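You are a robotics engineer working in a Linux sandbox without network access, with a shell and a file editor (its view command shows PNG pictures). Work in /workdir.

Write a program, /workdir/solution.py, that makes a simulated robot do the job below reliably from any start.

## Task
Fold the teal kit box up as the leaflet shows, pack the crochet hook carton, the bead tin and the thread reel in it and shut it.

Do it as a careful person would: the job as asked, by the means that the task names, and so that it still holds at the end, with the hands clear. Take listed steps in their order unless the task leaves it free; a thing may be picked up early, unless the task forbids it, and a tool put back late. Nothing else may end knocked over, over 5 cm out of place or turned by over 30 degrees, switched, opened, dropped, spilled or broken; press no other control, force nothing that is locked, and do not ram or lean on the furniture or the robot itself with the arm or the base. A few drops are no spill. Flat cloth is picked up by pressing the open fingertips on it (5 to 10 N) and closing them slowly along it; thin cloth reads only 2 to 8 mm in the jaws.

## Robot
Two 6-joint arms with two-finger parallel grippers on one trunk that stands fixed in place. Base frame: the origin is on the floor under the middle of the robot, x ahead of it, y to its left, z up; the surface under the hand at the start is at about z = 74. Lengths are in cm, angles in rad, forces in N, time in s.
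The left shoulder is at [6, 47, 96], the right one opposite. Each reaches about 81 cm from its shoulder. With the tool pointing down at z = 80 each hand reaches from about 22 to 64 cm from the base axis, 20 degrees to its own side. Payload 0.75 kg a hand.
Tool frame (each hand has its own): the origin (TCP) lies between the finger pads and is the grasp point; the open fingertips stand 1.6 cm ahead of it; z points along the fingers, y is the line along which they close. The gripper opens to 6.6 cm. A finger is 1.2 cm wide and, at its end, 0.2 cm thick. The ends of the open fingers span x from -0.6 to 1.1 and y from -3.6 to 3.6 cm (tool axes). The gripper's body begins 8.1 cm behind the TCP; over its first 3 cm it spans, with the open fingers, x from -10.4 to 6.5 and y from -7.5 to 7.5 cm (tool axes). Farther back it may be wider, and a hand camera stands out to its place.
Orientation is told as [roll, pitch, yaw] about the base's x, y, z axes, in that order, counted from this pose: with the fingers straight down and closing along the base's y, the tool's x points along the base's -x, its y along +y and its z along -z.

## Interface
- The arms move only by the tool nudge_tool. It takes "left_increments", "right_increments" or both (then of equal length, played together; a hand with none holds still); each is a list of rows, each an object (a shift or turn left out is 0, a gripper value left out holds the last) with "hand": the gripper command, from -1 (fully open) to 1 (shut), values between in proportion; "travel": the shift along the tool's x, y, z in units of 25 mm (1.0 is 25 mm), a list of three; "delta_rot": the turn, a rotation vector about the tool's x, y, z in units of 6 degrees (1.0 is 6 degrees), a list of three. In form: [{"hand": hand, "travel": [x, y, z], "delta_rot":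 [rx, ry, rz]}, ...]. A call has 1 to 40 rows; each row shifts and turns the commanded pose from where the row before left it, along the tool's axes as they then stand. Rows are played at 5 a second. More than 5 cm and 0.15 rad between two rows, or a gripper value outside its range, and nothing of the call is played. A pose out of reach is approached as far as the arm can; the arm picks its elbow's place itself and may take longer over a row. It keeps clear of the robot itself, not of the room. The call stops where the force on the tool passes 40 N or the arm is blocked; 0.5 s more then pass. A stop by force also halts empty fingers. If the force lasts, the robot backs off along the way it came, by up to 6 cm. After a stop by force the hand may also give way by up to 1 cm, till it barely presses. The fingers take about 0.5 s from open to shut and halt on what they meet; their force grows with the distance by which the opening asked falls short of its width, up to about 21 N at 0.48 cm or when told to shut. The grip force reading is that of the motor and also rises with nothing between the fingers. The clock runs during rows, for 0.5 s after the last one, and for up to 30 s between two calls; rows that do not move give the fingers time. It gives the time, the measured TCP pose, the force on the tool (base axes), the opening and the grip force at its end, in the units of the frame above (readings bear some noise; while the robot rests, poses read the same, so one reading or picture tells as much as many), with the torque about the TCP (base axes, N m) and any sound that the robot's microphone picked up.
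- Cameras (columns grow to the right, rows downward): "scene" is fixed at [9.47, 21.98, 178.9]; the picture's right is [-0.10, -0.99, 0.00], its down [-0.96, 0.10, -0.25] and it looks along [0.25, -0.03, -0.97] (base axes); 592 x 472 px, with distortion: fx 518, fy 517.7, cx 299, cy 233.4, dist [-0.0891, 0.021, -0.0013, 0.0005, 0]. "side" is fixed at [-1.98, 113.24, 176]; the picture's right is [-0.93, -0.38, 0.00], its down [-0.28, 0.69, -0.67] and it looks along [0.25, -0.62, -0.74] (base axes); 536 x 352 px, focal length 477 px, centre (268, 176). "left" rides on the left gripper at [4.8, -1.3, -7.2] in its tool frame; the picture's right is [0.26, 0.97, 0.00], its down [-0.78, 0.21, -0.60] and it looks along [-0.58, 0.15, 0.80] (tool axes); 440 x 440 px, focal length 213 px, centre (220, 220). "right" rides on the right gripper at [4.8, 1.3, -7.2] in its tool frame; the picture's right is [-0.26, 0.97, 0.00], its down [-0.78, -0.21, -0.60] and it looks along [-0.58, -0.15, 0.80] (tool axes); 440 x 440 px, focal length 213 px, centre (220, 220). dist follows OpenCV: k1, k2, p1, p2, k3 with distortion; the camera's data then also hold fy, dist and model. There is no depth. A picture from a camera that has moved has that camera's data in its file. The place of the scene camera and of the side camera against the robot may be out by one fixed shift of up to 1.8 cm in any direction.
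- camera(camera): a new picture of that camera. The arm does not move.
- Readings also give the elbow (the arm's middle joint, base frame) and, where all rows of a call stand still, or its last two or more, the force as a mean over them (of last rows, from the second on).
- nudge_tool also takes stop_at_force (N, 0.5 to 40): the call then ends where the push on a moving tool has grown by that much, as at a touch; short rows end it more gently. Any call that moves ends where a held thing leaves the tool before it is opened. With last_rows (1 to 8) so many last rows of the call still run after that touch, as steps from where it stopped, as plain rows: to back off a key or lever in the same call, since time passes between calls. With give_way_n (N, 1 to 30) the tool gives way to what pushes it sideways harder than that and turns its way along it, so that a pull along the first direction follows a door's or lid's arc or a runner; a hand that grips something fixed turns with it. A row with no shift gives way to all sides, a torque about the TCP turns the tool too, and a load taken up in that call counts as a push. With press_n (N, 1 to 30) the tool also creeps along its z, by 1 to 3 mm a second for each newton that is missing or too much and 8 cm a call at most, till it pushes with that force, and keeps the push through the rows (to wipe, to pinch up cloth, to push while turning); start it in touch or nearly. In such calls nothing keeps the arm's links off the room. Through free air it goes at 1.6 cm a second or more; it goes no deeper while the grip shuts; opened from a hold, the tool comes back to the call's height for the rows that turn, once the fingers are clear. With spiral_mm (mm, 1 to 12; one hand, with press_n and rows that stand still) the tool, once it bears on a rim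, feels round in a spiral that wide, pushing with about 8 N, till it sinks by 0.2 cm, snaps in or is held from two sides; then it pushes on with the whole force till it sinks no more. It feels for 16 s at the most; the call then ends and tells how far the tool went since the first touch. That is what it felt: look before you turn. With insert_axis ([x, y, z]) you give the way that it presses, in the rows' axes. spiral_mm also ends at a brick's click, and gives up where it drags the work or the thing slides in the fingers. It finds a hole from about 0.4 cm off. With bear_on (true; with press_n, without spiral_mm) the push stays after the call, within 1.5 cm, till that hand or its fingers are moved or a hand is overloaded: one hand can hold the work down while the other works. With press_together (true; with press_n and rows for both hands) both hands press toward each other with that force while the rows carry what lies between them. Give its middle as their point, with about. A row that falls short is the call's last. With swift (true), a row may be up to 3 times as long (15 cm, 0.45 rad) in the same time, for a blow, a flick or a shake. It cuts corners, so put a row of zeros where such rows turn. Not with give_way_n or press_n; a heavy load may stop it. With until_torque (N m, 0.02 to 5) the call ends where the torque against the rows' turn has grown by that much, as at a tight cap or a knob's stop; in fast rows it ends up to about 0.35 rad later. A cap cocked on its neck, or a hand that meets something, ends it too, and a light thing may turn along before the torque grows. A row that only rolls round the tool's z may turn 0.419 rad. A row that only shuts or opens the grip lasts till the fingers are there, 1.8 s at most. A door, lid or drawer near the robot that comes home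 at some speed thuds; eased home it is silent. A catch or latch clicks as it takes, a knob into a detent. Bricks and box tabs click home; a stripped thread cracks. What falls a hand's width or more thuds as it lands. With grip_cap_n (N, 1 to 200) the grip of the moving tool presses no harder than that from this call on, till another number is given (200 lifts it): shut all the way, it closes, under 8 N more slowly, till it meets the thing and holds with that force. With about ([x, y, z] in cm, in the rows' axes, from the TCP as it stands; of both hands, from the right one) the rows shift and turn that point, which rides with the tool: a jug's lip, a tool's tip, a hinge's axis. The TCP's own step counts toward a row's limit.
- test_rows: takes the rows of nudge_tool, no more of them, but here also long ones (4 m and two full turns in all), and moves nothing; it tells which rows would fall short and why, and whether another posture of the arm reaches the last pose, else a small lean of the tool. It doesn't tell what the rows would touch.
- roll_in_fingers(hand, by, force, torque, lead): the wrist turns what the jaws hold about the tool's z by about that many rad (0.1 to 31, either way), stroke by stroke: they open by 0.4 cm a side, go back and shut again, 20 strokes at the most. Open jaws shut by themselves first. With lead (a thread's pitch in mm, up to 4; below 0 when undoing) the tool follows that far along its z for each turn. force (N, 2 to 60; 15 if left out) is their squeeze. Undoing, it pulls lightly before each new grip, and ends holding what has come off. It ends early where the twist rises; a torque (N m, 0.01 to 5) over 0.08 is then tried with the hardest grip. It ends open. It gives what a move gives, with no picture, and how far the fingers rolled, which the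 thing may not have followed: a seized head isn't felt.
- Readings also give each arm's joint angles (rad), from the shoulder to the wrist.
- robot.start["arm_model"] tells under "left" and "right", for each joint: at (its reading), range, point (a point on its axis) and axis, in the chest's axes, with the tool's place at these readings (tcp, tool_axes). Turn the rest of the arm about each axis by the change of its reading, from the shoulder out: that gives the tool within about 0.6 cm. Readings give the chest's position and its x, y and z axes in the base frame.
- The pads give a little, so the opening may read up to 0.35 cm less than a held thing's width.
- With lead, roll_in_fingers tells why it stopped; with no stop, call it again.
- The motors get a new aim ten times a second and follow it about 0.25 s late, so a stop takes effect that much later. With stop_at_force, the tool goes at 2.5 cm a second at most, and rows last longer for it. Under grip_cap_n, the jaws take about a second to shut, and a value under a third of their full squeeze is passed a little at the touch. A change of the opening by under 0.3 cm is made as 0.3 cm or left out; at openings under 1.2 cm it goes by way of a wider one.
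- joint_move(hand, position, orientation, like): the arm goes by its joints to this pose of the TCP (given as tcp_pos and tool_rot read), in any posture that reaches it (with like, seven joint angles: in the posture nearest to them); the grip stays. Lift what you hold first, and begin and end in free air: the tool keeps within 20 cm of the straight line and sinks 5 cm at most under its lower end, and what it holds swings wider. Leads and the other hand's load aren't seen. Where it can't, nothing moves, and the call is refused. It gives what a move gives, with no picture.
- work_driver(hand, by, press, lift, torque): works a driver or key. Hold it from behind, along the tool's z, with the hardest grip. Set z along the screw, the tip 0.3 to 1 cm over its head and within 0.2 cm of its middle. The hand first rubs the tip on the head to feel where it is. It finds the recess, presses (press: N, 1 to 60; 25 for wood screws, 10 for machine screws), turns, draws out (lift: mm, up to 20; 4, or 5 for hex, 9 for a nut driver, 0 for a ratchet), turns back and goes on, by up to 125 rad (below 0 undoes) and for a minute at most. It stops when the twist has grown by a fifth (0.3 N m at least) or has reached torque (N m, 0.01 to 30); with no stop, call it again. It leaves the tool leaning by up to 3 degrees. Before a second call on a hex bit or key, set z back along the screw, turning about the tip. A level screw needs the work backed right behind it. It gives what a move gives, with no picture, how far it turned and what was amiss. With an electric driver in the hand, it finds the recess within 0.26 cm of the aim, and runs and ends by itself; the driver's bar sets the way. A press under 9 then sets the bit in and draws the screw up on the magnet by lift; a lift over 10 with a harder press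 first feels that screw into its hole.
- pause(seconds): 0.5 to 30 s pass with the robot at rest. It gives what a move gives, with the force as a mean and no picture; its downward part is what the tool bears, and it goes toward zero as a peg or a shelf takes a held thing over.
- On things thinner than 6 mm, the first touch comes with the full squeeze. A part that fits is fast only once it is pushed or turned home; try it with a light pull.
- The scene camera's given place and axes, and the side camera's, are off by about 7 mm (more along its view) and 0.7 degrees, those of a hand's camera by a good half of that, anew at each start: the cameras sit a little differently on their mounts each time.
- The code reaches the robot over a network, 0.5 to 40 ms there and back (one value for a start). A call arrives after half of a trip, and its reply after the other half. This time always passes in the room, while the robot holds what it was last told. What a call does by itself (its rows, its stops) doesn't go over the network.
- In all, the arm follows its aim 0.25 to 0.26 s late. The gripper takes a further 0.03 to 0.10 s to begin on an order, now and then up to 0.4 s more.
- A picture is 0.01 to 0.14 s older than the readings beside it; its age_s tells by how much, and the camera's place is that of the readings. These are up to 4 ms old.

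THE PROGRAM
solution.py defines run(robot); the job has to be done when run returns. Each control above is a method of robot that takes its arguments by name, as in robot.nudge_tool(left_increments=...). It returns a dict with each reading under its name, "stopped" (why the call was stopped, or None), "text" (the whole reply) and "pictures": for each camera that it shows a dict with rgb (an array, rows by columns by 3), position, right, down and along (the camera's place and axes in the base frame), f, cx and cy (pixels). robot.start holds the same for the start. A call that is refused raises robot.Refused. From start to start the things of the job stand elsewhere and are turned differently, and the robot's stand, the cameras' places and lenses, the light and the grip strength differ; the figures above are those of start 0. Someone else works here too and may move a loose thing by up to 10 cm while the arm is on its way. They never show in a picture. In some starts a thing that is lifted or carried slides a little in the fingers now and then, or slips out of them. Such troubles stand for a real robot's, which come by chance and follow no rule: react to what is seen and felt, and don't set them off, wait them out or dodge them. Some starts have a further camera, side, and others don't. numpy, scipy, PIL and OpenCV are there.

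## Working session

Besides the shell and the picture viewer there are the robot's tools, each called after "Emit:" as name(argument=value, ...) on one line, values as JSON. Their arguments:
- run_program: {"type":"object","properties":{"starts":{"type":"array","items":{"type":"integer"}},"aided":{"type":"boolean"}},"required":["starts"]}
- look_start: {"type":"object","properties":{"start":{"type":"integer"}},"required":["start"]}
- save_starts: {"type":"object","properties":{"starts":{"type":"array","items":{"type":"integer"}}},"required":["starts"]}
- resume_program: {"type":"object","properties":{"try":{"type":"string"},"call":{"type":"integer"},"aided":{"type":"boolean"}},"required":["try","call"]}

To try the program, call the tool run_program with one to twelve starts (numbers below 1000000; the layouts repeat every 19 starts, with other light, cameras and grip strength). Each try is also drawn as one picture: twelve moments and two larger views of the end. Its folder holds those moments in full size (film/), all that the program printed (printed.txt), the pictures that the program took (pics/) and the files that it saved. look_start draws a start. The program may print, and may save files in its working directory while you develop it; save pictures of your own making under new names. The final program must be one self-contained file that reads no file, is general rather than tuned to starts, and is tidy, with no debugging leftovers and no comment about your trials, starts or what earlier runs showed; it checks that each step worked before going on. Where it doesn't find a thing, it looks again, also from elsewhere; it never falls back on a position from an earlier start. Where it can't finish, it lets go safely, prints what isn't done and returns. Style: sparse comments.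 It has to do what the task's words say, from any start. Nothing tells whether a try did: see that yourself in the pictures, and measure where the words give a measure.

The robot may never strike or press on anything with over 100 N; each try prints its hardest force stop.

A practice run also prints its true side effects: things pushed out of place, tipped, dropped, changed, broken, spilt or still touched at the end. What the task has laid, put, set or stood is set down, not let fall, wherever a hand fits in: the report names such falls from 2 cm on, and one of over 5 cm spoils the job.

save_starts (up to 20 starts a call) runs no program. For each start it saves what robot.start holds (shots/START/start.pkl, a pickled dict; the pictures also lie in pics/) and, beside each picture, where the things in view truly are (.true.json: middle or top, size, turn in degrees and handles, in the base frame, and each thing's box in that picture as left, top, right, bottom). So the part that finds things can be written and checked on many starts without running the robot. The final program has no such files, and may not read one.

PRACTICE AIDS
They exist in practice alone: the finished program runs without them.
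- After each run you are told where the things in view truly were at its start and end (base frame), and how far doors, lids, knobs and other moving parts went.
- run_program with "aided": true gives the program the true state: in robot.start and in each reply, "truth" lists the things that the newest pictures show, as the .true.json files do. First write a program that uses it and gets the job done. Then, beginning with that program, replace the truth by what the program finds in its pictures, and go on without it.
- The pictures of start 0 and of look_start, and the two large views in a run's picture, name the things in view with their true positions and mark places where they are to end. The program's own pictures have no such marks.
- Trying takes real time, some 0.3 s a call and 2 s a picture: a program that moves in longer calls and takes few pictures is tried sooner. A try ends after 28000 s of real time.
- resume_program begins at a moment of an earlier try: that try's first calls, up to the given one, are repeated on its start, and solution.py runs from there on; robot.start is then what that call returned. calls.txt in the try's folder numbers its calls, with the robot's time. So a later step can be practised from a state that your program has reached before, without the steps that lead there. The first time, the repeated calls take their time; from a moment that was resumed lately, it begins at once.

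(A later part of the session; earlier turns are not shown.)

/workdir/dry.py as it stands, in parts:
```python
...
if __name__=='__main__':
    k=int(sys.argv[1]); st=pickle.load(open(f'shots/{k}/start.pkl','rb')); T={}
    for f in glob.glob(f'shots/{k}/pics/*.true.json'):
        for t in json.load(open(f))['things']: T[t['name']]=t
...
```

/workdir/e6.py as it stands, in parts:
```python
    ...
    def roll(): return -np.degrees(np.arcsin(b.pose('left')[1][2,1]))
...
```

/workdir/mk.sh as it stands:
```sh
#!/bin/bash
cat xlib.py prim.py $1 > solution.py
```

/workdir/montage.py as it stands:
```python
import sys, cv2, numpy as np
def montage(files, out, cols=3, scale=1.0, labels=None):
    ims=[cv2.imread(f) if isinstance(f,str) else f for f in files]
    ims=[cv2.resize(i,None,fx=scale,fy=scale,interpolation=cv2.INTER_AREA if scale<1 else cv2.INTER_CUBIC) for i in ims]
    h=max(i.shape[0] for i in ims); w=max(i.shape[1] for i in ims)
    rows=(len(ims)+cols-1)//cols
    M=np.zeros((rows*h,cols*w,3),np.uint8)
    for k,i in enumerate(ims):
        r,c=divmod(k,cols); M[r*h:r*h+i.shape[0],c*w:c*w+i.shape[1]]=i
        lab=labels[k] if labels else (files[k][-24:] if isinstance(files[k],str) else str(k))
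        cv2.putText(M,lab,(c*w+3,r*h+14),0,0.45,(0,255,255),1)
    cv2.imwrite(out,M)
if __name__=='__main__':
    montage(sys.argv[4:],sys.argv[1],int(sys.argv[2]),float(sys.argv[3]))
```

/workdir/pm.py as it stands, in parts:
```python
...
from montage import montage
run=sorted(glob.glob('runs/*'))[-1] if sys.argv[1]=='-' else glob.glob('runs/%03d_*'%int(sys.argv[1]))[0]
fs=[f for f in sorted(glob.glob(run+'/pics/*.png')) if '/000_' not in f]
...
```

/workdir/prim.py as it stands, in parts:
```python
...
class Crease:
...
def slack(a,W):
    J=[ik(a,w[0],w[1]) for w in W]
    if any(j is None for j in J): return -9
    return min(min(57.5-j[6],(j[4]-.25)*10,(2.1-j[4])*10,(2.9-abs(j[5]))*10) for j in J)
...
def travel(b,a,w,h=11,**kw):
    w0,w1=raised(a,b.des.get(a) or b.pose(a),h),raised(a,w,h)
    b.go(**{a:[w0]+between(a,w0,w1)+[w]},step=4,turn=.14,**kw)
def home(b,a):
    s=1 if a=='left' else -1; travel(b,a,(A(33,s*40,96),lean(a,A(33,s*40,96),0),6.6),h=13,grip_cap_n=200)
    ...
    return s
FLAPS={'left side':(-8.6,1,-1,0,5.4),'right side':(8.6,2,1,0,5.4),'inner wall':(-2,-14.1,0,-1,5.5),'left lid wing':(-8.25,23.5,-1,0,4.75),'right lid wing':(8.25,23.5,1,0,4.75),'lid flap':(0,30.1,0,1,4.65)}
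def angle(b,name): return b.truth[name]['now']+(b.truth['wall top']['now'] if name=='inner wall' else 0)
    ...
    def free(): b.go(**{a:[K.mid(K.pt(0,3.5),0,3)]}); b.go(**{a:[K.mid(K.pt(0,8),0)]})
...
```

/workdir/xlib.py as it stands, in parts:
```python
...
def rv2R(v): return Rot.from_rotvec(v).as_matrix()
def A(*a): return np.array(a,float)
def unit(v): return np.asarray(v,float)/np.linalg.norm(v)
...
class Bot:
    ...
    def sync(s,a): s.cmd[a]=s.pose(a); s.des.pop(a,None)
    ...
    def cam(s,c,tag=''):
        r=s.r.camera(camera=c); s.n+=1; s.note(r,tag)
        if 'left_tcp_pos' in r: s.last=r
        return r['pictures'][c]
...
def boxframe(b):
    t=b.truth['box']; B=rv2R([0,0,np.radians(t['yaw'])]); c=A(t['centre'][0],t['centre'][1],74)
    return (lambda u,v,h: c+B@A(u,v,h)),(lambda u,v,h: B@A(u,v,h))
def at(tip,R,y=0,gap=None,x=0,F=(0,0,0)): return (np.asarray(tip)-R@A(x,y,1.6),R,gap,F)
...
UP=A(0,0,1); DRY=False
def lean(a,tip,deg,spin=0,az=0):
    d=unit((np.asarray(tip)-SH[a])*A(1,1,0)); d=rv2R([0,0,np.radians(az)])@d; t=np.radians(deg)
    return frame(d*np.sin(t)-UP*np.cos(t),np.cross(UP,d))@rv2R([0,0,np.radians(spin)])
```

View /workdir/v/m.png

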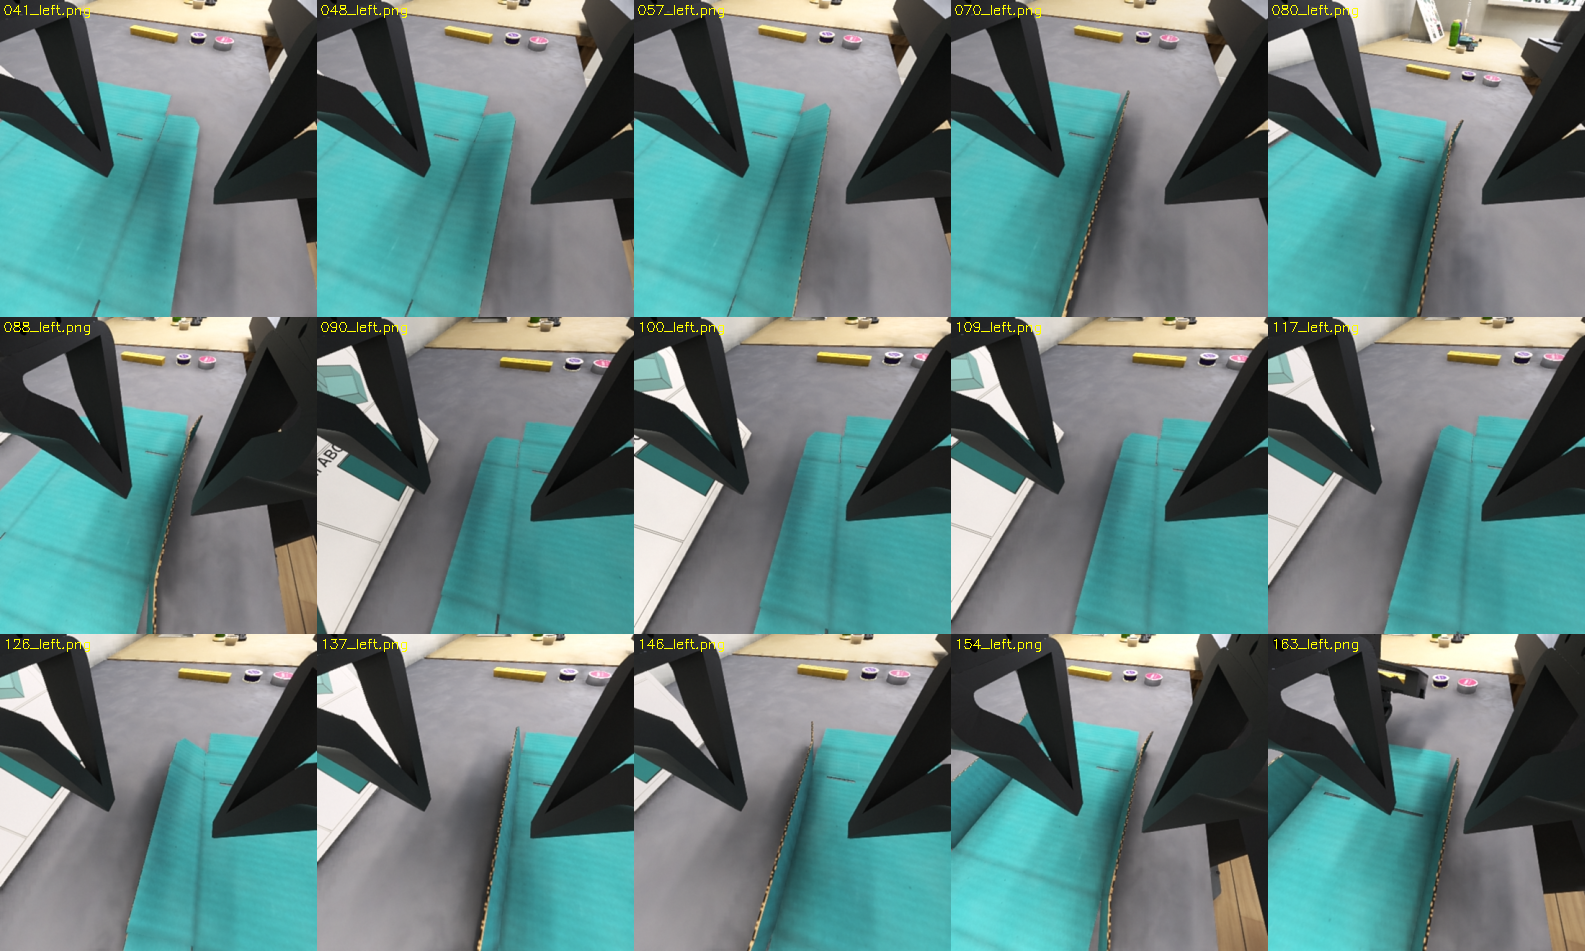

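```bash
cd /workdir; python3 - <<'EOF'
import pickle,glob,json,numpy as np
L=pickle.load(open('runs/034_start8/log.pkl','rb'))
for r in L:
    if r.get('pictures'):
        print(r['n'],list(r['pictures']),[k for k in r if k not in('pictures',)][:30] if r['n']<60 else '')
        if r['n']>45: break
c=L[0]['pictures']
for k,v in c.items(): print(k,{a:b for a,b in v.items() if a!='rgb'})
for t in L[0]['truth']: print({k:v for k,v in t.items() if k in('name','centre','pivot','size','handles','axis')})
EOF
```

```text
0 ['scene', 'right', 'left', 'side'] ['stopped', 'text', 'time_s', 'left_tcp_pos', 'left_tool_rot', 'left_contact_force', 'left_moment', 'left_finger_gap', 'left_gripper_force', 'left_joint angles', 'left_elbow', 'right_tcp_pos', 'right_tool_rot', 'right_contact_force', 'right_moment', 'right_finger_gap', 'right_gripper_force', 'right_joint angles', 'right_elbow', 'chest position', 'chest axes', 'truth', 'arm_model', 'tag', 'cmd', 'n']
22 ['left'] ['stopped', 'text', 'taken', 'truth', 'tag', 'cmd', 'n']
32 ['left'] ['stopped', 'text', 'taken', 'truth', 'tag', 'cmd', 'n']
38 ['left'] ['stopped', 'text', 'taken', 'truth', 'tag', 'cmd', 'n']
45 ['left'] ['stopped', 'text', 'taken', 'truth', 'tag', 'cmd', 'n']
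55 ['left'] ['stopped', 'text', 'taken', 'truth', 'tag', 'cmd', 'n']
scene {'position': array([ 54.25,  14.89, 211.07]), 'right': array([0.0581, 0.9983, 0.    ]), 'down': array([ 0.9824, -0.0572, -0.1778]), 'along': array([-0.1775,  0.0103, -0.9841]), 'f': 583.5, 'cx': 299.0, 'cy': 233.4, 'fy': 583.3, 'dist': array([-0.0891,  0.021 , -0.0013,  0.0005,  0.    ]), 'model': 'radial', 'age_s': 0.119}
right {'position': array([ 21.98, -10.  , 114.39]), 'right': array([ 0.2527,  0.9675, -0.0069]), 'down': array([ 0.7793, -0.1993,  0.5941]), 'along': array([ 0.5734, -0.1555, -0.8043]), 'f': 213.3, 'cx': 220.0, 'cy': 220.0, 'age_s': 0.023}
left {'position': array([ 27.15,  13.71, 112.32]), 'right': array([-0.2542,  0.9671,  0.0112]), 'down': array([0.7802, 0.1983, 0.5932]), 'along': array([ 0.5714,  0.1596, -0.805 ]), 'f': 213.3, 'cx': 220.0, 'cy': 220.0, 'age_s': 0.032}
side {'position': array([ 16.34,  71.66, 158.62]), 'right': array([-0.9484, -0.3171,  0.    ]), 'down': array([-0.2574,  0.7698, -0.584 ]), 'along': array([ 0.1852, -0.5539, -0.8117]), 'f': 362.0, 'cx': 268.0, 'cy': 176.0, 'age_s': 0.094}
{'name': 'teal kit box', 'centre': [44.6, 20.3, 74.1], 'size': [17.2, 16.9, 0.2]}
{'name': 'crochet hook carton', 'centre': [44.6, -14.8, 74.8], 'size': [14.0, 2.6, 1.7]}
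{'name': 'teal kit box inside', 'size': [14.6, 13.6]}
{'name': 'bead tin', 'centre': [28.6, -8.7, 74.9], 'size': [4.9, 4.9, 1.8]}
{'name': 'thread reel', 'centre': [32.6, -1.0, 74.9], 'size': [4.2, 4.2, 1.8]}
{'name': 'teal kit box left side', 'centre': [33.3, 19.5, 74.1], 'axis': [-0.08, 1.0, 0.0], 'pivot': [36.0, 19.7, 74.1]}
{'name': 'teal kit box left front ear', 'centre': [34.2, 8.3, 74.1], 'handles': [[35.5, 6.2, 74.1]], 'axis': [-1.0, -0.08, 0.0], 'pivot': [33.9, 11.3, 74.1]}
{'name': 'teal kit box front wall', 'centre': [45.5, 9.2, 74.1], 'axis': [-1.0, -0.08, 0.0], 'pivot': [45.2, 11.9, 74.1]}
{'name': 'teal kit box left back ear', 'centre': [32.5, 30.5, 74.1], 'handles': [[33.4, 32.8, 74.1]], 'axis': [1.0, 0.08, 0.0], 'pivot': [32.7, 27.6, 74.1]}
{'name': 'teal kit box wall top', 'centre': [45.7, 6.3, 74.1], 'axis': [-1.0, -0.08, 0.0], 'pivot': [45.7, 6.5, 74.1]}
{'name': 'teal kit box inner wall', 'centre': [45.9, 3.4, 74.1], 'handles': [[46.0, 1.5, 74.1]], 'axis': [-1.0, -0.08, 0.0], 'pivot': [45.7, 6.0, 74.1]}
{'name': 'teal kit box back wall', 'centre': [43.7, 31.5, 74.1], 'axis': [1.0, 0.08, 0.0], 'pivot': [43.9, 28.8, 74.1]}
{'name': 'teal kit box right side', 'centre': [55.9, 21.2, 74.1], 'axis': [0.08, -1.0, 0.0], 'pivot': [53.2, 21.0, 74.1]}
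{'name': 'teal kit box right front ear', 'centre': [56.7, 10.1, 74.1], 'handles': [[56.4, 7.8, 74.1]], 'axis': [-1.0, -0.08, 0.0], 'pivot': [56.5, 13.0, 74.1]}
{'name': 'teal kit box left lid wing', 'centre': [32.5, 41.8, 74.1], 'handles': [[30.7, 43.0, 74.1]], 'axis': [-0.08, 1.0, 0.0], 'pivot': [34.7, 41.6, 74.1]}
{'name': 'teal kit box right back ear', 'centre': [55.0, 32.3, 74.1], 'handles': [[54.4, 34.4, 74.1]], 'axis': [1.0, 0.08, 0.0], 'pivot': [55.3, 29.4, 74.1]}
```

```bash
cd /workdir; cat > vis.py <<'EOF'
TABLE, CARD = 74.0, 0.15
def mirror(half): return half+[(-u,v) for u,v in half[::-1]]
def blank():
    # name: parent, a point on the hinge, direction away from it, outline; all on the flat blank
    panels={'base':(None,(0,0),(0,1),mirror([(8.6,-8.45),(8.6,8.45)])),
      'front':('base',(0,-8.45),(0,-1),mirror([(8.6,-13.86),(8.6,-8.45)])),
      'top':('front',(0,-13.86),(0,-1),mirror([(8.6,-14.35),(8.6,-13.86)])),
      'inner':('top',(0,-14.35),(0,-1),mirror([(8.2,-19.6),(8.2,-14.35)])),
      'back':('base',(0,8.45),(0,1),mirror([(8.6,8.45),(8.6,13.85)])),
      'lid':('back',(0,13.85),(0,1),mirror([(8.25,13.85),(8.25,30.1)])),
      'flap':('lid',(0,30.1),(0,1),mirror([(7.8,30.1),(7.8,33),(6.6,34.75)]))}
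    wing=[(.45,0),(.9,1.3),(2,2.7),(3.7,3.8),(5.9,4.7),(14.3,4.7),(15.85,0)]
    for s,n in ((-1,'near'),(1,'far')):
        panels[n+' side']=('base',(8.6*s,0),(s,0),[(8.6*s,-8.22),(14*s,-8.22),(14*s,8.22),(8.6*s,8.22)])
        panels[n+' wing']=('lid',(8.25*s,0),(s,0),[((8.25+d)*s,13.85+t) for t,d in wing])
        for t,m in ((-1,' front ear'),(1,' back ear')):
            panels[n+m]=(n+' side',(0,8.22*t),(0,t),[(u*s,v*t) for u,v in ((8.75,8.22),(14,8.22),(14,12.9),(12.8,14.1),(8.75,14.1))])
    return panels
PANELS=blank()
def rotation(axis,deg):
    K=np.array([[0,-axis[2],axis[1]],[axis[2],0,-axis[0]],[-axis[1],axis[0],0]]); t=np.radians(deg)
    return np.eye(3)+np.sin(t)*K+(1-np.cos(t))*K@K
def cut_edges():
    out={}
    for name,(parent,h,o,poly) in PANELS.items():
        P=np.array(poly,float); S=[]; mid=P.mean(0)
        for p,q in zip(P,np.roll(P,-1,0)):
            n=int(np.linalg.norm(q-p)/1.5)+1; m=unit([q[1]-p[1],p[0]-q[0]]); m*=np.sign(m@(p-mid))
            for k in range(n):
                a,b=p+(q-p)*k/n,p+(q-p)*(k+1)/n; c=(a+b)/2+.03*m
                joined=any(cv2.pointPolygonTest(np.float32(v[3]),tuple(map(float,c)),False)>0 for k2,v in PANELS.items() if k2==parent or v[0]==name)
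                if not joined: S.append([[*a,0],[*b,0],[*m,0]])
        out[name]=np.array(S).reshape(-1,3,3)
    return out
EDGES=cut_edges()
def panel_frames(s):
    T={}
    for name,(parent,h,o,poly) in PANELS.items():
        if parent is None: T[name]=rotation(UP,s['yaw']),A(s['x'],s['y'],TABLE+.09); continue
        R,t=T[parent]; S=rotation((o[1],-o[0],0),s.get(name,0)); h=A(*h,0)
        T[name]=R@S,t+R@(h-S@h)
    return T
class View:
    def __init__(s,pic,scale=1):
        rgb=pic['rgb']; K=np.array([[pic['f'],0,pic['cx']-.5],[0,pic.get('fy',pic['f']),pic['cy']-.5],[0,0,1]])
        if 'dist' in pic: rgb=cv2.undistort(rgb,K,np.array(pic['dist'],float))
        s.rgb,s.K,s.C=rgb,K,np.array(pic['position'],float); s.R=np.array([pic['right'],pic['down'],pic['along']],float)
    def pix(s,X):
        X=(np.asarray(X)-s.C)@s.R.T; return X[...,:2]/X[...,2:]*np.diag(s.K)[:2]+s.K[:2,2]
def clip_near(X,near=1.5):
    if X[:,2].min()>=near: return X
    out=[]
    for p,q in zip(X,np.roll(X,-1,0)):
        if p[2]>=near: out.append(p)
        if (p[2]>=near)!=(q[2]>=near): out.append(p+(q-p)*(near-p[2])/(q[2]-p[2]))
    return np.array(out)
def eye(view,s):
    R=view.R@rv2R(np.radians([s.get('rx',0),s.get('ry',0),0])).T; return view.C+A(0,0,s.get('dz',0)),R
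def render(view,s,ss=2):
    C,R=eye(view,s); H,W=view.rgb.shape[:2]; im=np.zeros((H*ss,W*ss),np.uint8); faces=[]; strips=[]
    fix=lambda X:np.int32(np.round(((X[...,:2]/X[...,2:]*np.diag(view.K)[:2]+view.K[:2,2]+.5)*ss-.5)*16))
    for name,(S,t) in panel_frames(s).items():
        S,t=R@S,R@(t-C); n=S[:,2]*CARD/2; X=np.array(PANELS[name][3])@S[:,:2].T+t
        up=-np.sign(n@t); faces.append((X,S[:,2])); Y=clip_near(X+n*up)
        if len(Y): cv2.fillConvexPoly(im,fix(Y),255,8,4)
        E=EDGES[name]@S.T; a,b=E[:,0]+t,E[:,1]+t; ok=((E[:,2]*a).sum(1)<0)&(np.minimum(a[:,2],b[:,2])>1.5)
        strips.append(np.stack([a+n,b+n,b-n,a-n],1)[ok])
    Q=np.concatenate(strips); M=Q.mean(1); seen=np.ones(len(Q),bool)
    for X,n in faces:
        k=(X[0]@n)/(M@n+1e-9); G=np.cross(X,np.roll(X,-1,0))@M.T
        seen&=~((k>0)&((1-k)*M[:,2]>.05)&((G>0).all(0)|(G<0).all(0)))
    for q in fix(Q[seen]): cv2.fillConvexPoly(im,q,0,8,4)
    return cv2.resize(im,(W,H),interpolation=cv2.INTER_AREA).astype(np.float32)/255
EOF
cat > data.py <<'EOF'
from xlib import *
import glob
exec(open('vis.py').read())
NAMES={'left side':'near side','right side':'far side','left front ear':'near front ear','right front ear':'far front ear','left back ear':'near back ear','right back ear':'far back ear','front wall':'front','wall top':'top','inner wall':'inner','back wall':'back','lid':'lid','lid flap':'flap','left lid wing':'near wing','right lid wing':'far wing'}
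def state_of(T):
    b=T['box']; s=dict(x=b['centre'][0],y=b['centre'][1],yaw=b['yaw'])
    ax=[np.degrees(np.arctan2(-t['axis'][0]*g,t['axis'][1]*g)) for k,g in (('left side',1),('right side',-1)) for t in [T.get(k)] if t and t['n']==b['n']]
    if ax and abs(np.mean(ax)-s['yaw'])<1: s['yaw']=(np.mean(ax)*3+s['yaw'])/4
    for k,v in NAMES.items(): s[v]=T[k]['now'] if k in T else 0
    return s
def items(run,T=None):
    T=dict(T or {}); out=[]; last=None
    for r in pickle.load(open(glob.glob('runs/%03d_*'%run)[0]+'/log.pkl','rb')):
        for t in r.get('truth') or []: T[t['name'].replace('teal kit box ','').replace('teal kit ','')]=dict(t,n=r['n'])
        if 'left_tcp_pos' in r: last=r
        for c,p in (r.get('pictures') or {}).items():
            if 'box' in T: out.append(dict(run=run,n=r['n'],cam=c,pic=p,s=state_of(T),r=last,T=dict(T)))
    return out
def shots():
    out=[]
    for k in range(19):
        st=pickle.load(open(f'shots/{k}/start.pkl','rb')); T={}
        for f in glob.glob(f'shots/{k}/pics/*.true.json'):
            for t in json.load(open(f))['things']: T[t['name'].replace('teal kit box ','').replace('teal kit ','')]=dict(t,n=0)
        for c,p in st['pictures'].items(): out.append(dict(run=-k,n=0,cam=c,pic=p,s=state_of(T),r=st,T=T))
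    return out
def overlay(v,s,k=2):
    m=cv2.resize(render(v,s),None,fx=k,fy=k,interpolation=cv2.INTER_LINEAR)>.5; im=cv2.resize(v.rgb[...,::-1],None,fx=k,fy=k,interpolation=cv2.INTER_CUBIC)
    e=m^(cv2.erode(m.astype(np.uint8),np.ones((2,2)))>0); im[e]=(0,0,255); return im
EOF
python3 - <<'EOF'
from data import *
from montage import montage
import time
I=items(34); ims=[]
for i in (2,7,15,22):
    d=I[i]; v=View(d['pic']); t=time.time(); render(v,d['s']); print(d['n'],d['cam'],time.time()-t); ims.append(overlay(v,d['s']))
montage(ims,'v/m.png',2,.8)
EOF
```

```text
0 left 0.0062596797943115234
45 left 0.0031294822692871094
102 left 0.0033333301544189453
157 left 0.007253885269165039
```

View /workdir/v/m.png

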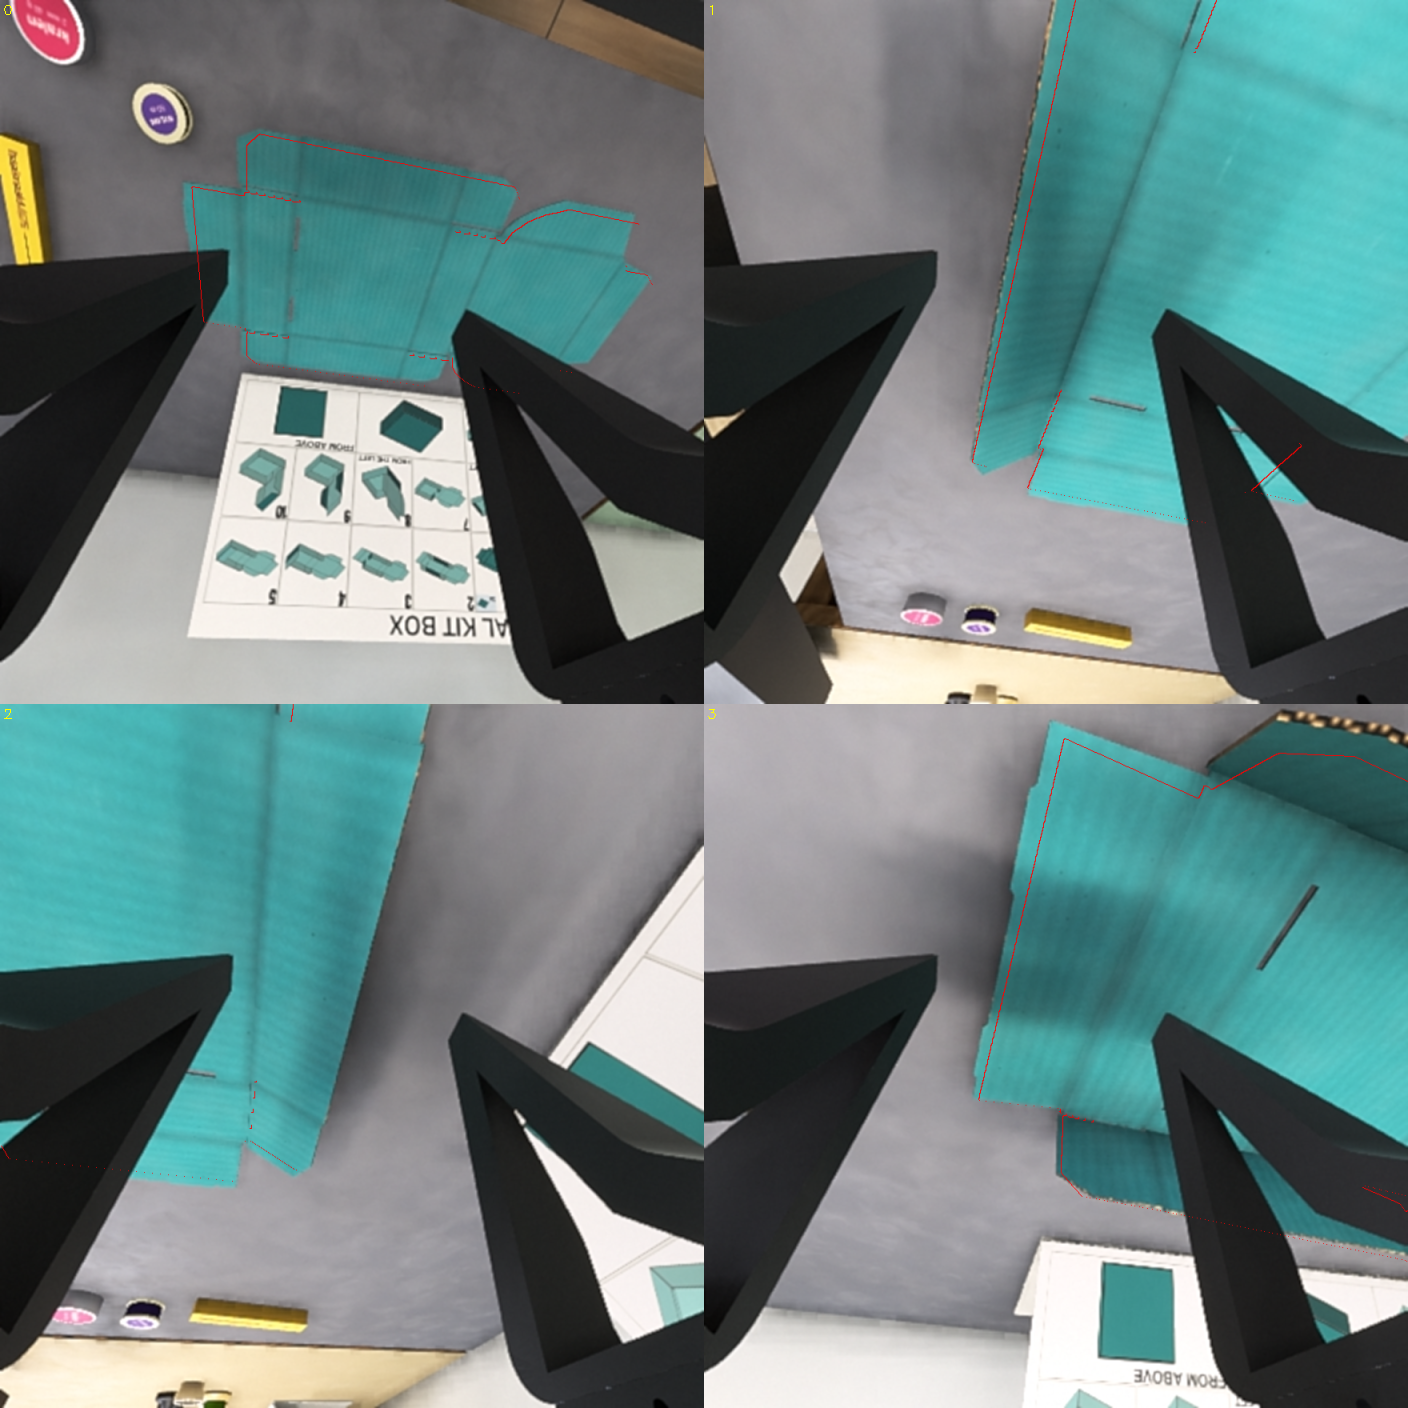

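```bash
cd /workdir; sed -i 's/np.ones((2,2))/np.ones((3,3))/' data.py; python3 - <<'EOF'
from data import *
from montage import montage
I=shots(); ims=[]
for d in I:
    v=View(d['pic']); m=render(v,d['s'])>.5
    if d['cam']=='scene': ims.append(v.rgb[...,::-1])
    x=v.rgb.astype(float); T=(x[...,1]-x[...,0])/(x[...,1]+x[...,0]+10)
    k=m&(T>.15)&(x[...,1]>50)
    if k.sum()>300 and d['cam'] in('scene','left'):
        print(-d['run'],d['cam'],np.median(x[k],0),np.percentile(T[k],[5,50,95]).round(2),'C',v.C.round(0) if d['cam']=='scene' else '',v.K[0,0])
montage(ims,'v/m.png',5,.53)
EOF
```

```text
0 scene [ 62. 139. 127.] [0.27 0.36 0.39] C [  9.  22. 179.] 518.0
0 left [ 68. 152. 140.] [0.32 0.37 0.4 ] C  213.3
1 scene [ 63. 145. 145.] [0.29 0.38 0.41] C [  5.  13. 177.] 512.1
1 left [ 68. 159. 157.] [0.34 0.39 0.42] C  213.3
2 scene [ 77. 193. 210.] [0.27 0.41 0.44] C [  7.   3. 207.] 583.5
2 left [ 59. 139. 150.] [0.31 0.37 0.42] C  213.3
3 scene [ 89. 200. 182.] [0.31 0.37 0.4 ] C [ 56.  24. 178.] 411.6
3 left [ 85. 200. 185.] [0.33 0.38 0.42] C  213.3
4 scene [ 70. 159. 153.] [0.28 0.37 0.4 ] C [ 15.  34. 171.] 480.1
4 left [ 72. 171. 163.] [0.35 0.39 0.43] C  213.3
5 scene [ 69. 160. 158.] [0.33 0.38 0.41] C [ 61.  15. 174.] 420.2
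5 left [ 77. 170. 165.] [0.3  0.36 0.39] C  213.3
6 scene [ 76. 168. 157.] [0.26 0.37 0.4 ] C [ 20.  13. 174.] 522.2
6 left [ 83. 191. 178.] [0.34 0.38 0.41] C  213.3
7 scene [ 55. 126. 124.] [0.27 0.38 0.42] C [ 27.  19. 174.] 576.2
7 left [ 62. 152. 155.] [0.36 0.4  0.43] C  213.3
8 scene [ 71. 172. 173.] [0.32 0.4  0.43] C [ 54.  15. 211.] 583.5
8 left [ 61. 139. 139.] [0.31 0.37 0.4 ] C  213.3
9 scene [ 70. 152. 141.] [0.25 0.35 0.39] C [ 20.   1. 173.] 440.1
9 left [ 66. 150. 146.] [0.32 0.37 0.4 ] C  213.3
10 scene [ 81. 192. 187.] [0.32 0.39 0.42] C [ 19.  41. 175.] 419.6
10 left [ 80. 195. 200.] [0.34 0.4  0.43] C  213.3
11 scene [ 78. 183. 180.] [0.31 0.39 0.42] C [ 21.  28. 175.] 447.2
11 left [ 66. 147. 141.] [0.3  0.36 0.4 ] C  213.3
12 scene [ 70. 161. 152.] [0.28 0.37 0.4 ] C [ 19.  40. 172.] 495.4
12 left [ 68. 153. 144.] [0.3  0.37 0.4 ] C  213.3
13 scene [ 70. 158. 154.] [0.28 0.38 0.41] C [  5.   9. 172.] 503.4
13 left [ 66. 167. 172.] [0.37 0.41 0.44] C  213.3
14 scene [ 92. 192. 184.] [0.23 0.34 0.38] C [ 18.  17. 177.] 562.1
14 left [108. 221. 207.] [0.29 0.33 0.37] C  213.3
15 scene [ 66. 140. 129.] [0.24 0.35 0.39] C [ 13.  28. 174.] 474.3
15 left [ 74. 157. 144.] [0.3  0.34 0.38] C  213.3
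16 scene [ 72. 165. 162.] [0.26 0.37 0.41] C [  6.  11. 169.] 447.3
16 left [ 74. 173. 170.] [0.32 0.38 0.41] C  213.3
17 scene [ 68. 160. 160.] [0.29 0.38 0.41] C [ 15.  18. 180.] 515.1
17 left [ 70. 161. 162.] [0.34 0.38 0.4 ] C  213.3
18 scene [101. 222. 203.] [0.26 0.35 0.39] C [ 15.  24. 175.] 455.3
18 left [ 90. 205. 190.] [0.32 0.37 0.41] C  213.3
```

View /workdir/v/m.png

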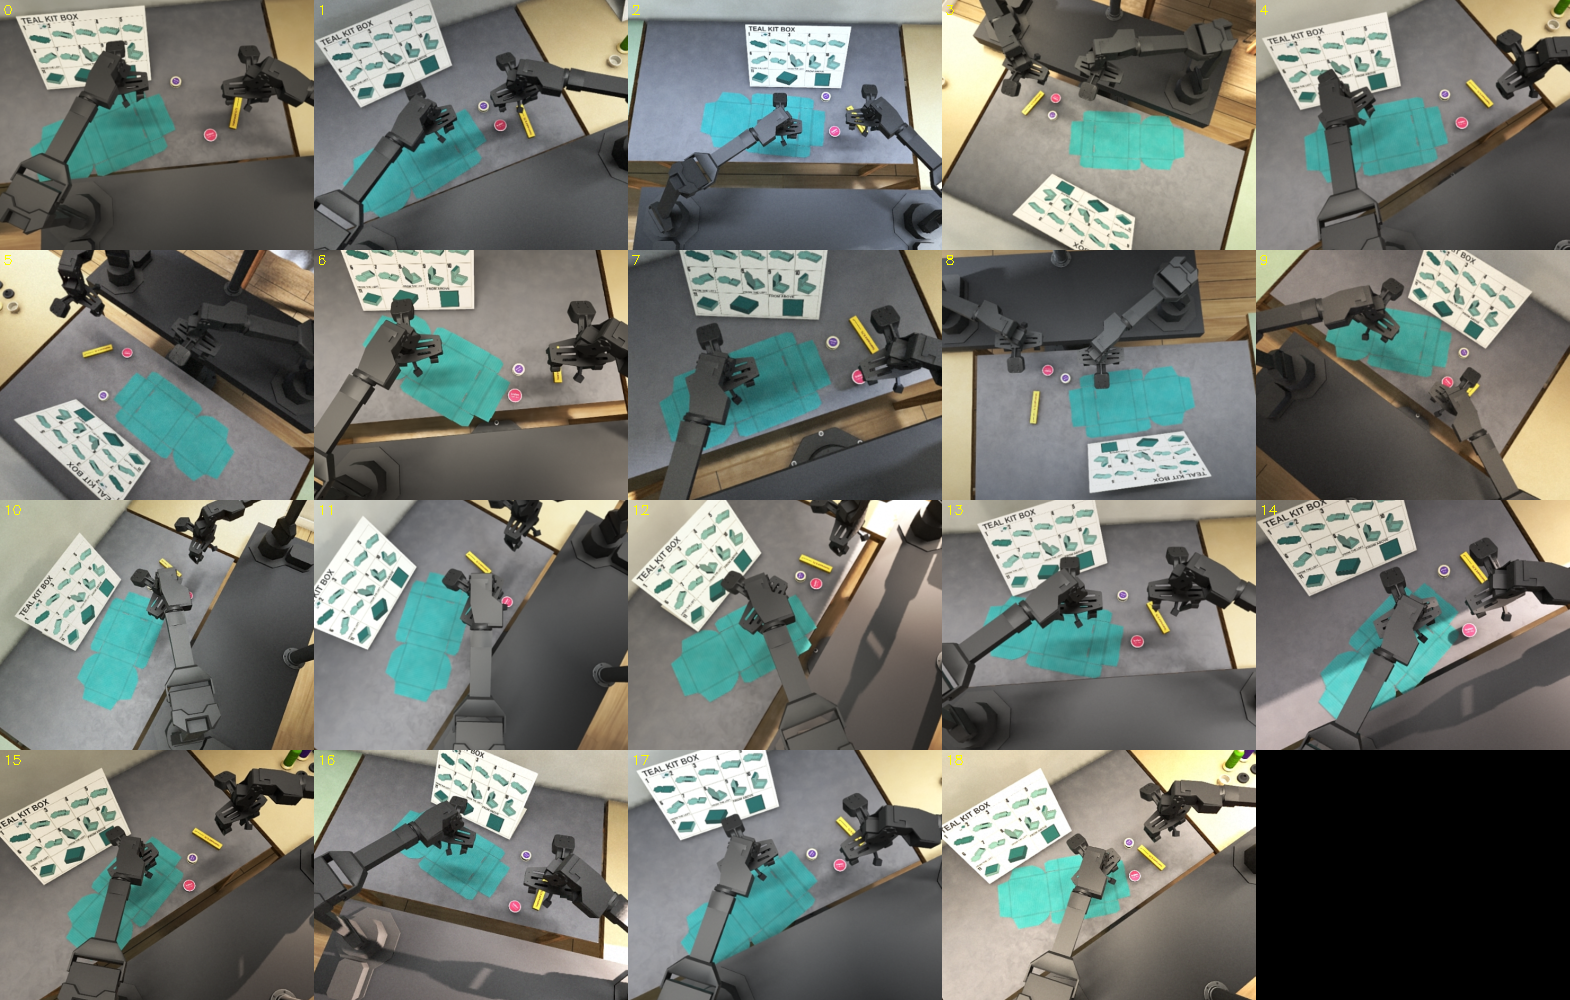

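```bash
cd /workdir; cat >> vis.py <<'EOF'
def disc(n): return cv2.getStructuringElement(cv2.MORPH_ELLIPSE,(n,n))
def teal_of(view):
    x=view.rgb.astype(np.float32); r,g,b=x[...,0],x[...,1],x[...,2]
    t=(np.minimum(g,1.15*b)-r)/(g+r+12); teal=np.clip((t-.06)/.22,0,1)
    level=np.median(g[teal>.9]) if (teal>.9).any() else 150
    dark=(cv2.GaussianBlur(x.max(2),(0,0),.8)<.42*level)&(cv2.GaussianBlur(teal,(0,0),1)<.6)
    dark=cv2.dilate(cv2.morphologyEx(dark.astype(np.uint8),cv2.MORPH_OPEN,disc(7)),disc(7))
    return teal,1-dark.astype(np.float32)
def shrink(im,k):
    if k>1: im=cv2.resize(im,None,fx=1/k,fy=1/k,interpolation=cv2.INTER_AREA)
    return cv2.GaussianBlur(im,(0,0),.9).ravel()
def mismatch(view,s,k):
    if not hasattr(view,'teal'): view.teal,view.known=teal_of(view)
    return shrink((render(view,s,2 if k<4 else 1)-view.teal)*view.known,k)
STEP={'x':.05,'y':.05,'dz':.05,'yaw':.2,'rx':.15,'ry':.15}
def refine(view,s0,free,levels=(8,4,2),start=None):
    s=dict(start or s0); names=list(free); prior=1/A(*free.values())**2; x0=A(*[s0.get(n,0) for n in names])
    for k in levels:
        w=k**3/40; r=mismatch(view,s,k); x=A(*[s.get(n,0) for n in names])
        for it in range(6):
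            h=A(*[STEP.get(n,.7)*k*(-1)**it for n in names])
            J=np.stack([mismatch(view,{**s,n:v+d},k)-r for n,v,d in zip(names,x,h)])/h[:,None]
            H=w*J@J.T+np.diag(prior); dx=-np.linalg.solve(H,w*J@r+prior*(x-x0)); cost=w*r@r+prior@(x-x0)**2; best=None
            for f in (1,2,4) if it<3 else (1,):
                y=x+f*dx; q=mismatch(view,{**s,**dict(zip(names,y))},k); c=w*q@q+prior@(y-x0)**2
                if c>=cost: break
                cost,best=c,(y,q)
            if best is None: break
            x,r=best; s.update(zip(names,x))
            if np.abs(dx/h).max()<.3: break
    return s,cost,dict(zip(names,np.sqrt(np.diag(np.linalg.inv(H)))))
EOF
cat > t_fit1.py <<'EOF'
from data import *
from montage import montage
import time,sys
I=[d for d in shots() if d['cam']==sys.argv[1]]; ims=[]
for d in I:
    v=View(d['pic']); t=time.time(); s,c,sd=refine(v,d['s'],dict(x=2,y=2,yaw=4,dz=1,rx=2,ry=2),(16,8,4,2))
    print(-d['run'],' '.join('%s %5.2f(%.2f)'%(k,s[k]-d['s'].get(k,0),sd[k]) for k in sd),'%.0f %.1fs'%(c,time.time()-t)); ims.append(overlay(v,s))
montage(ims[:4],'v/m.png',2,.85)
EOF
python3 t_fit1.py left
```

```text
0 x  0.65(0.29) y  0.59(0.19) yaw -0.43(0.34) dz  0.87(0.18) rx -0.64(0.26) ry  1.95(0.44) 105 0.3s
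1 x  0.32(0.25) y  0.10(0.19) yaw -3.75(0.25) dz  0.18(0.15) rx  0.17(0.25) ry  0.10(0.40) 158 0.2s
2 x -0.48(0.26) y -1.44(0.20) yaw -1.16(0.29) dz  0.29(0.20) rx  2.99(0.28) ry  1.41(0.46) 137 0.4s
3 x  0.56(0.34) y  0.25(0.28) yaw -0.93(0.41) dz  0.35(0.29) rx -0.18(0.33) ry  1.03(0.46) 95 0.2s
4 x -0.62(0.30) y  0.22(0.17) yaw -1.16(0.28) dz  0.31(0.16) rx -3.16(0.24) ry  1.73(0.48) 166 0.3s
5 x  0.59(0.34) y  0.58(0.40) yaw -0.06(0.48) dz  0.21(0.30) rx -1.29(0.49) ry -1.76(0.48) 51 0.3s
6 x -0.30(0.37) y  0.73(0.22) yaw -3.14(0.35) dz  0.52(0.18) rx -0.44(0.28) ry  0.59(0.56) 120 0.3s
7 x -0.60(0.36) y  0.25(0.20) yaw -0.11(0.27) dz  0.24(0.17) rx  2.39(0.27) ry  0.27(0.55) 125 0.2s
8 x -0.47(0.32) y -0.27(0.30) yaw  0.38(0.36) dz -0.08(0.27) rx  0.58(0.37) ry  0.02(0.45) 86 0.4s
9 x  0.23(0.29) y -0.11(0.22) yaw -0.30(0.26) dz -0.31(0.18) rx  2.28(0.27) ry -0.41(0.42) 77 0.3s
10 x -0.13(0.30) y  0.48(0.33) yaw  1.11(0.40) dz  0.51(0.28) rx  0.02(0.39) ry -0.04(0.44) 112 0.2s
11 x  0.36(0.35) y -0.59(0.34) yaw -0.65(0.55) dz -0.14(0.33) rx -0.91(0.44) ry  2.88(0.46) 80 0.2s
12 x  0.80(0.38) y  1.04(0.20) yaw  2.77(0.32) dz  0.93(0.21) rx -1.99(0.29) ry  1.30(0.51) 79 0.4s
13 x -0.08(0.32) y  0.83(0.20) yaw -0.12(0.32) dz -0.72(0.19) rx -0.06(0.26) ry -2.25(0.47) 103 0.3s
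14 x -0.92(0.38) y -0.15(0.28) yaw  3.75(0.34) dz  0.08(0.25) rx  1.28(0.35) ry -1.81(0.62) 109 0.3s
15 x -0.06(0.18) y  0.36(0.12) yaw -2.73(0.18) dz  0.47(0.11) rx  1.10(0.17) ry  0.14(0.30) 135 0.2s
16 x  0.37(0.29) y  0.02(0.16) yaw  1.94(0.30) dz  0.68(0.19) rx  2.18(0.22) ry -1.37(0.49) 123 0.2s
17 x -0.52(0.40) y  0.37(0.29) yaw  0.55(0.41) dz  0.03(0.18) rx  0.14(0.32) ry -0.97(0.58) 108 0.2s
18 x  0.51(0.30) y -0.49(0.15) yaw -3.88(0.28) dz -0.27(0.20) rx -0.66(0.23) ry  1.29(0.50) 115 0.2s
```

View /workdir/v/m.png

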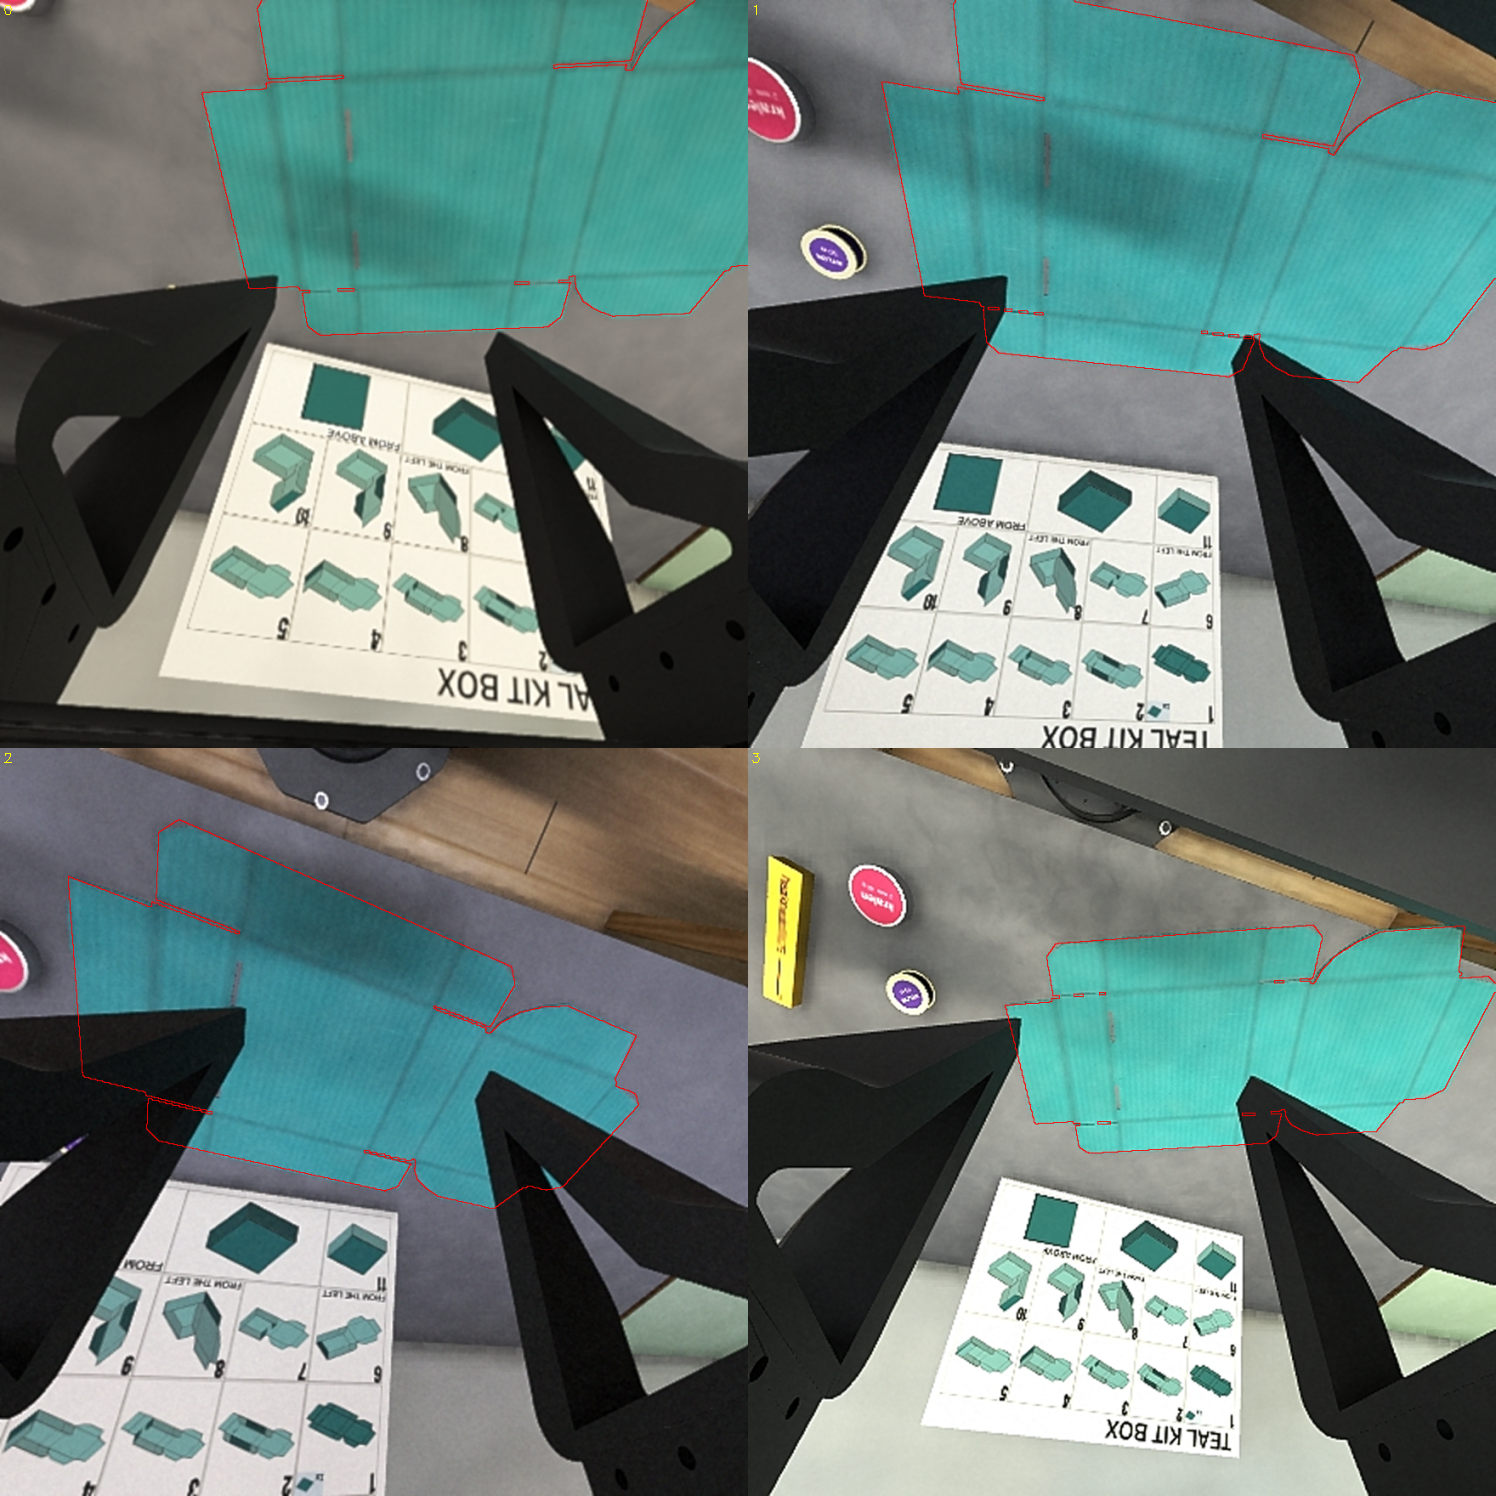

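```bash
cd /workdir
cat > e32.py <<'EOF'
def job(b):
    P,D=boxframe(b)
    for a in ('left','right'):
        home(b,'right' if a=='left' else 'left')
        rs=np.random.RandomState(1); n=0
        for k in range(4000):
            tip=P(rs.uniform(-10,12),rs.uniform(-24,22),rs.uniform(7,16)); R=lean(a,tip,rs.uniform(0,55),rs.uniform(-170,170),rs.uniform(-110,110)); w=at(tip,R,0,6.6)
            C=w[0]+R@A(4.8,0,-7.2); z=R@A(-.58,0,.8); look=unit(P(0,0,0)-C)
            if slack(a,[w])<.3 or z@look<.85 or look[2]>-.5 or tip[0]<30 or tip[0]>46 or w[0][0]-9*R[0,2]>46 or w[0][0]-9*R[0,2]<28: continue
            try: travel(b,a,w,h=14)
            except RuntimeError: b.sync(a); continue
            b.cam(a); n+=1
            if n==(16 if a=='left' else 8): break
        print(a,n)
    home(b,'right')
EOF
./mk.sh e32.py; for k in 4 2; do python3 dry.py $k | tail -5; done
```

```text
left 16
right 8
time 116.4 calls 52
left 16
right 8
time 101.50000000000001 calls 53
```

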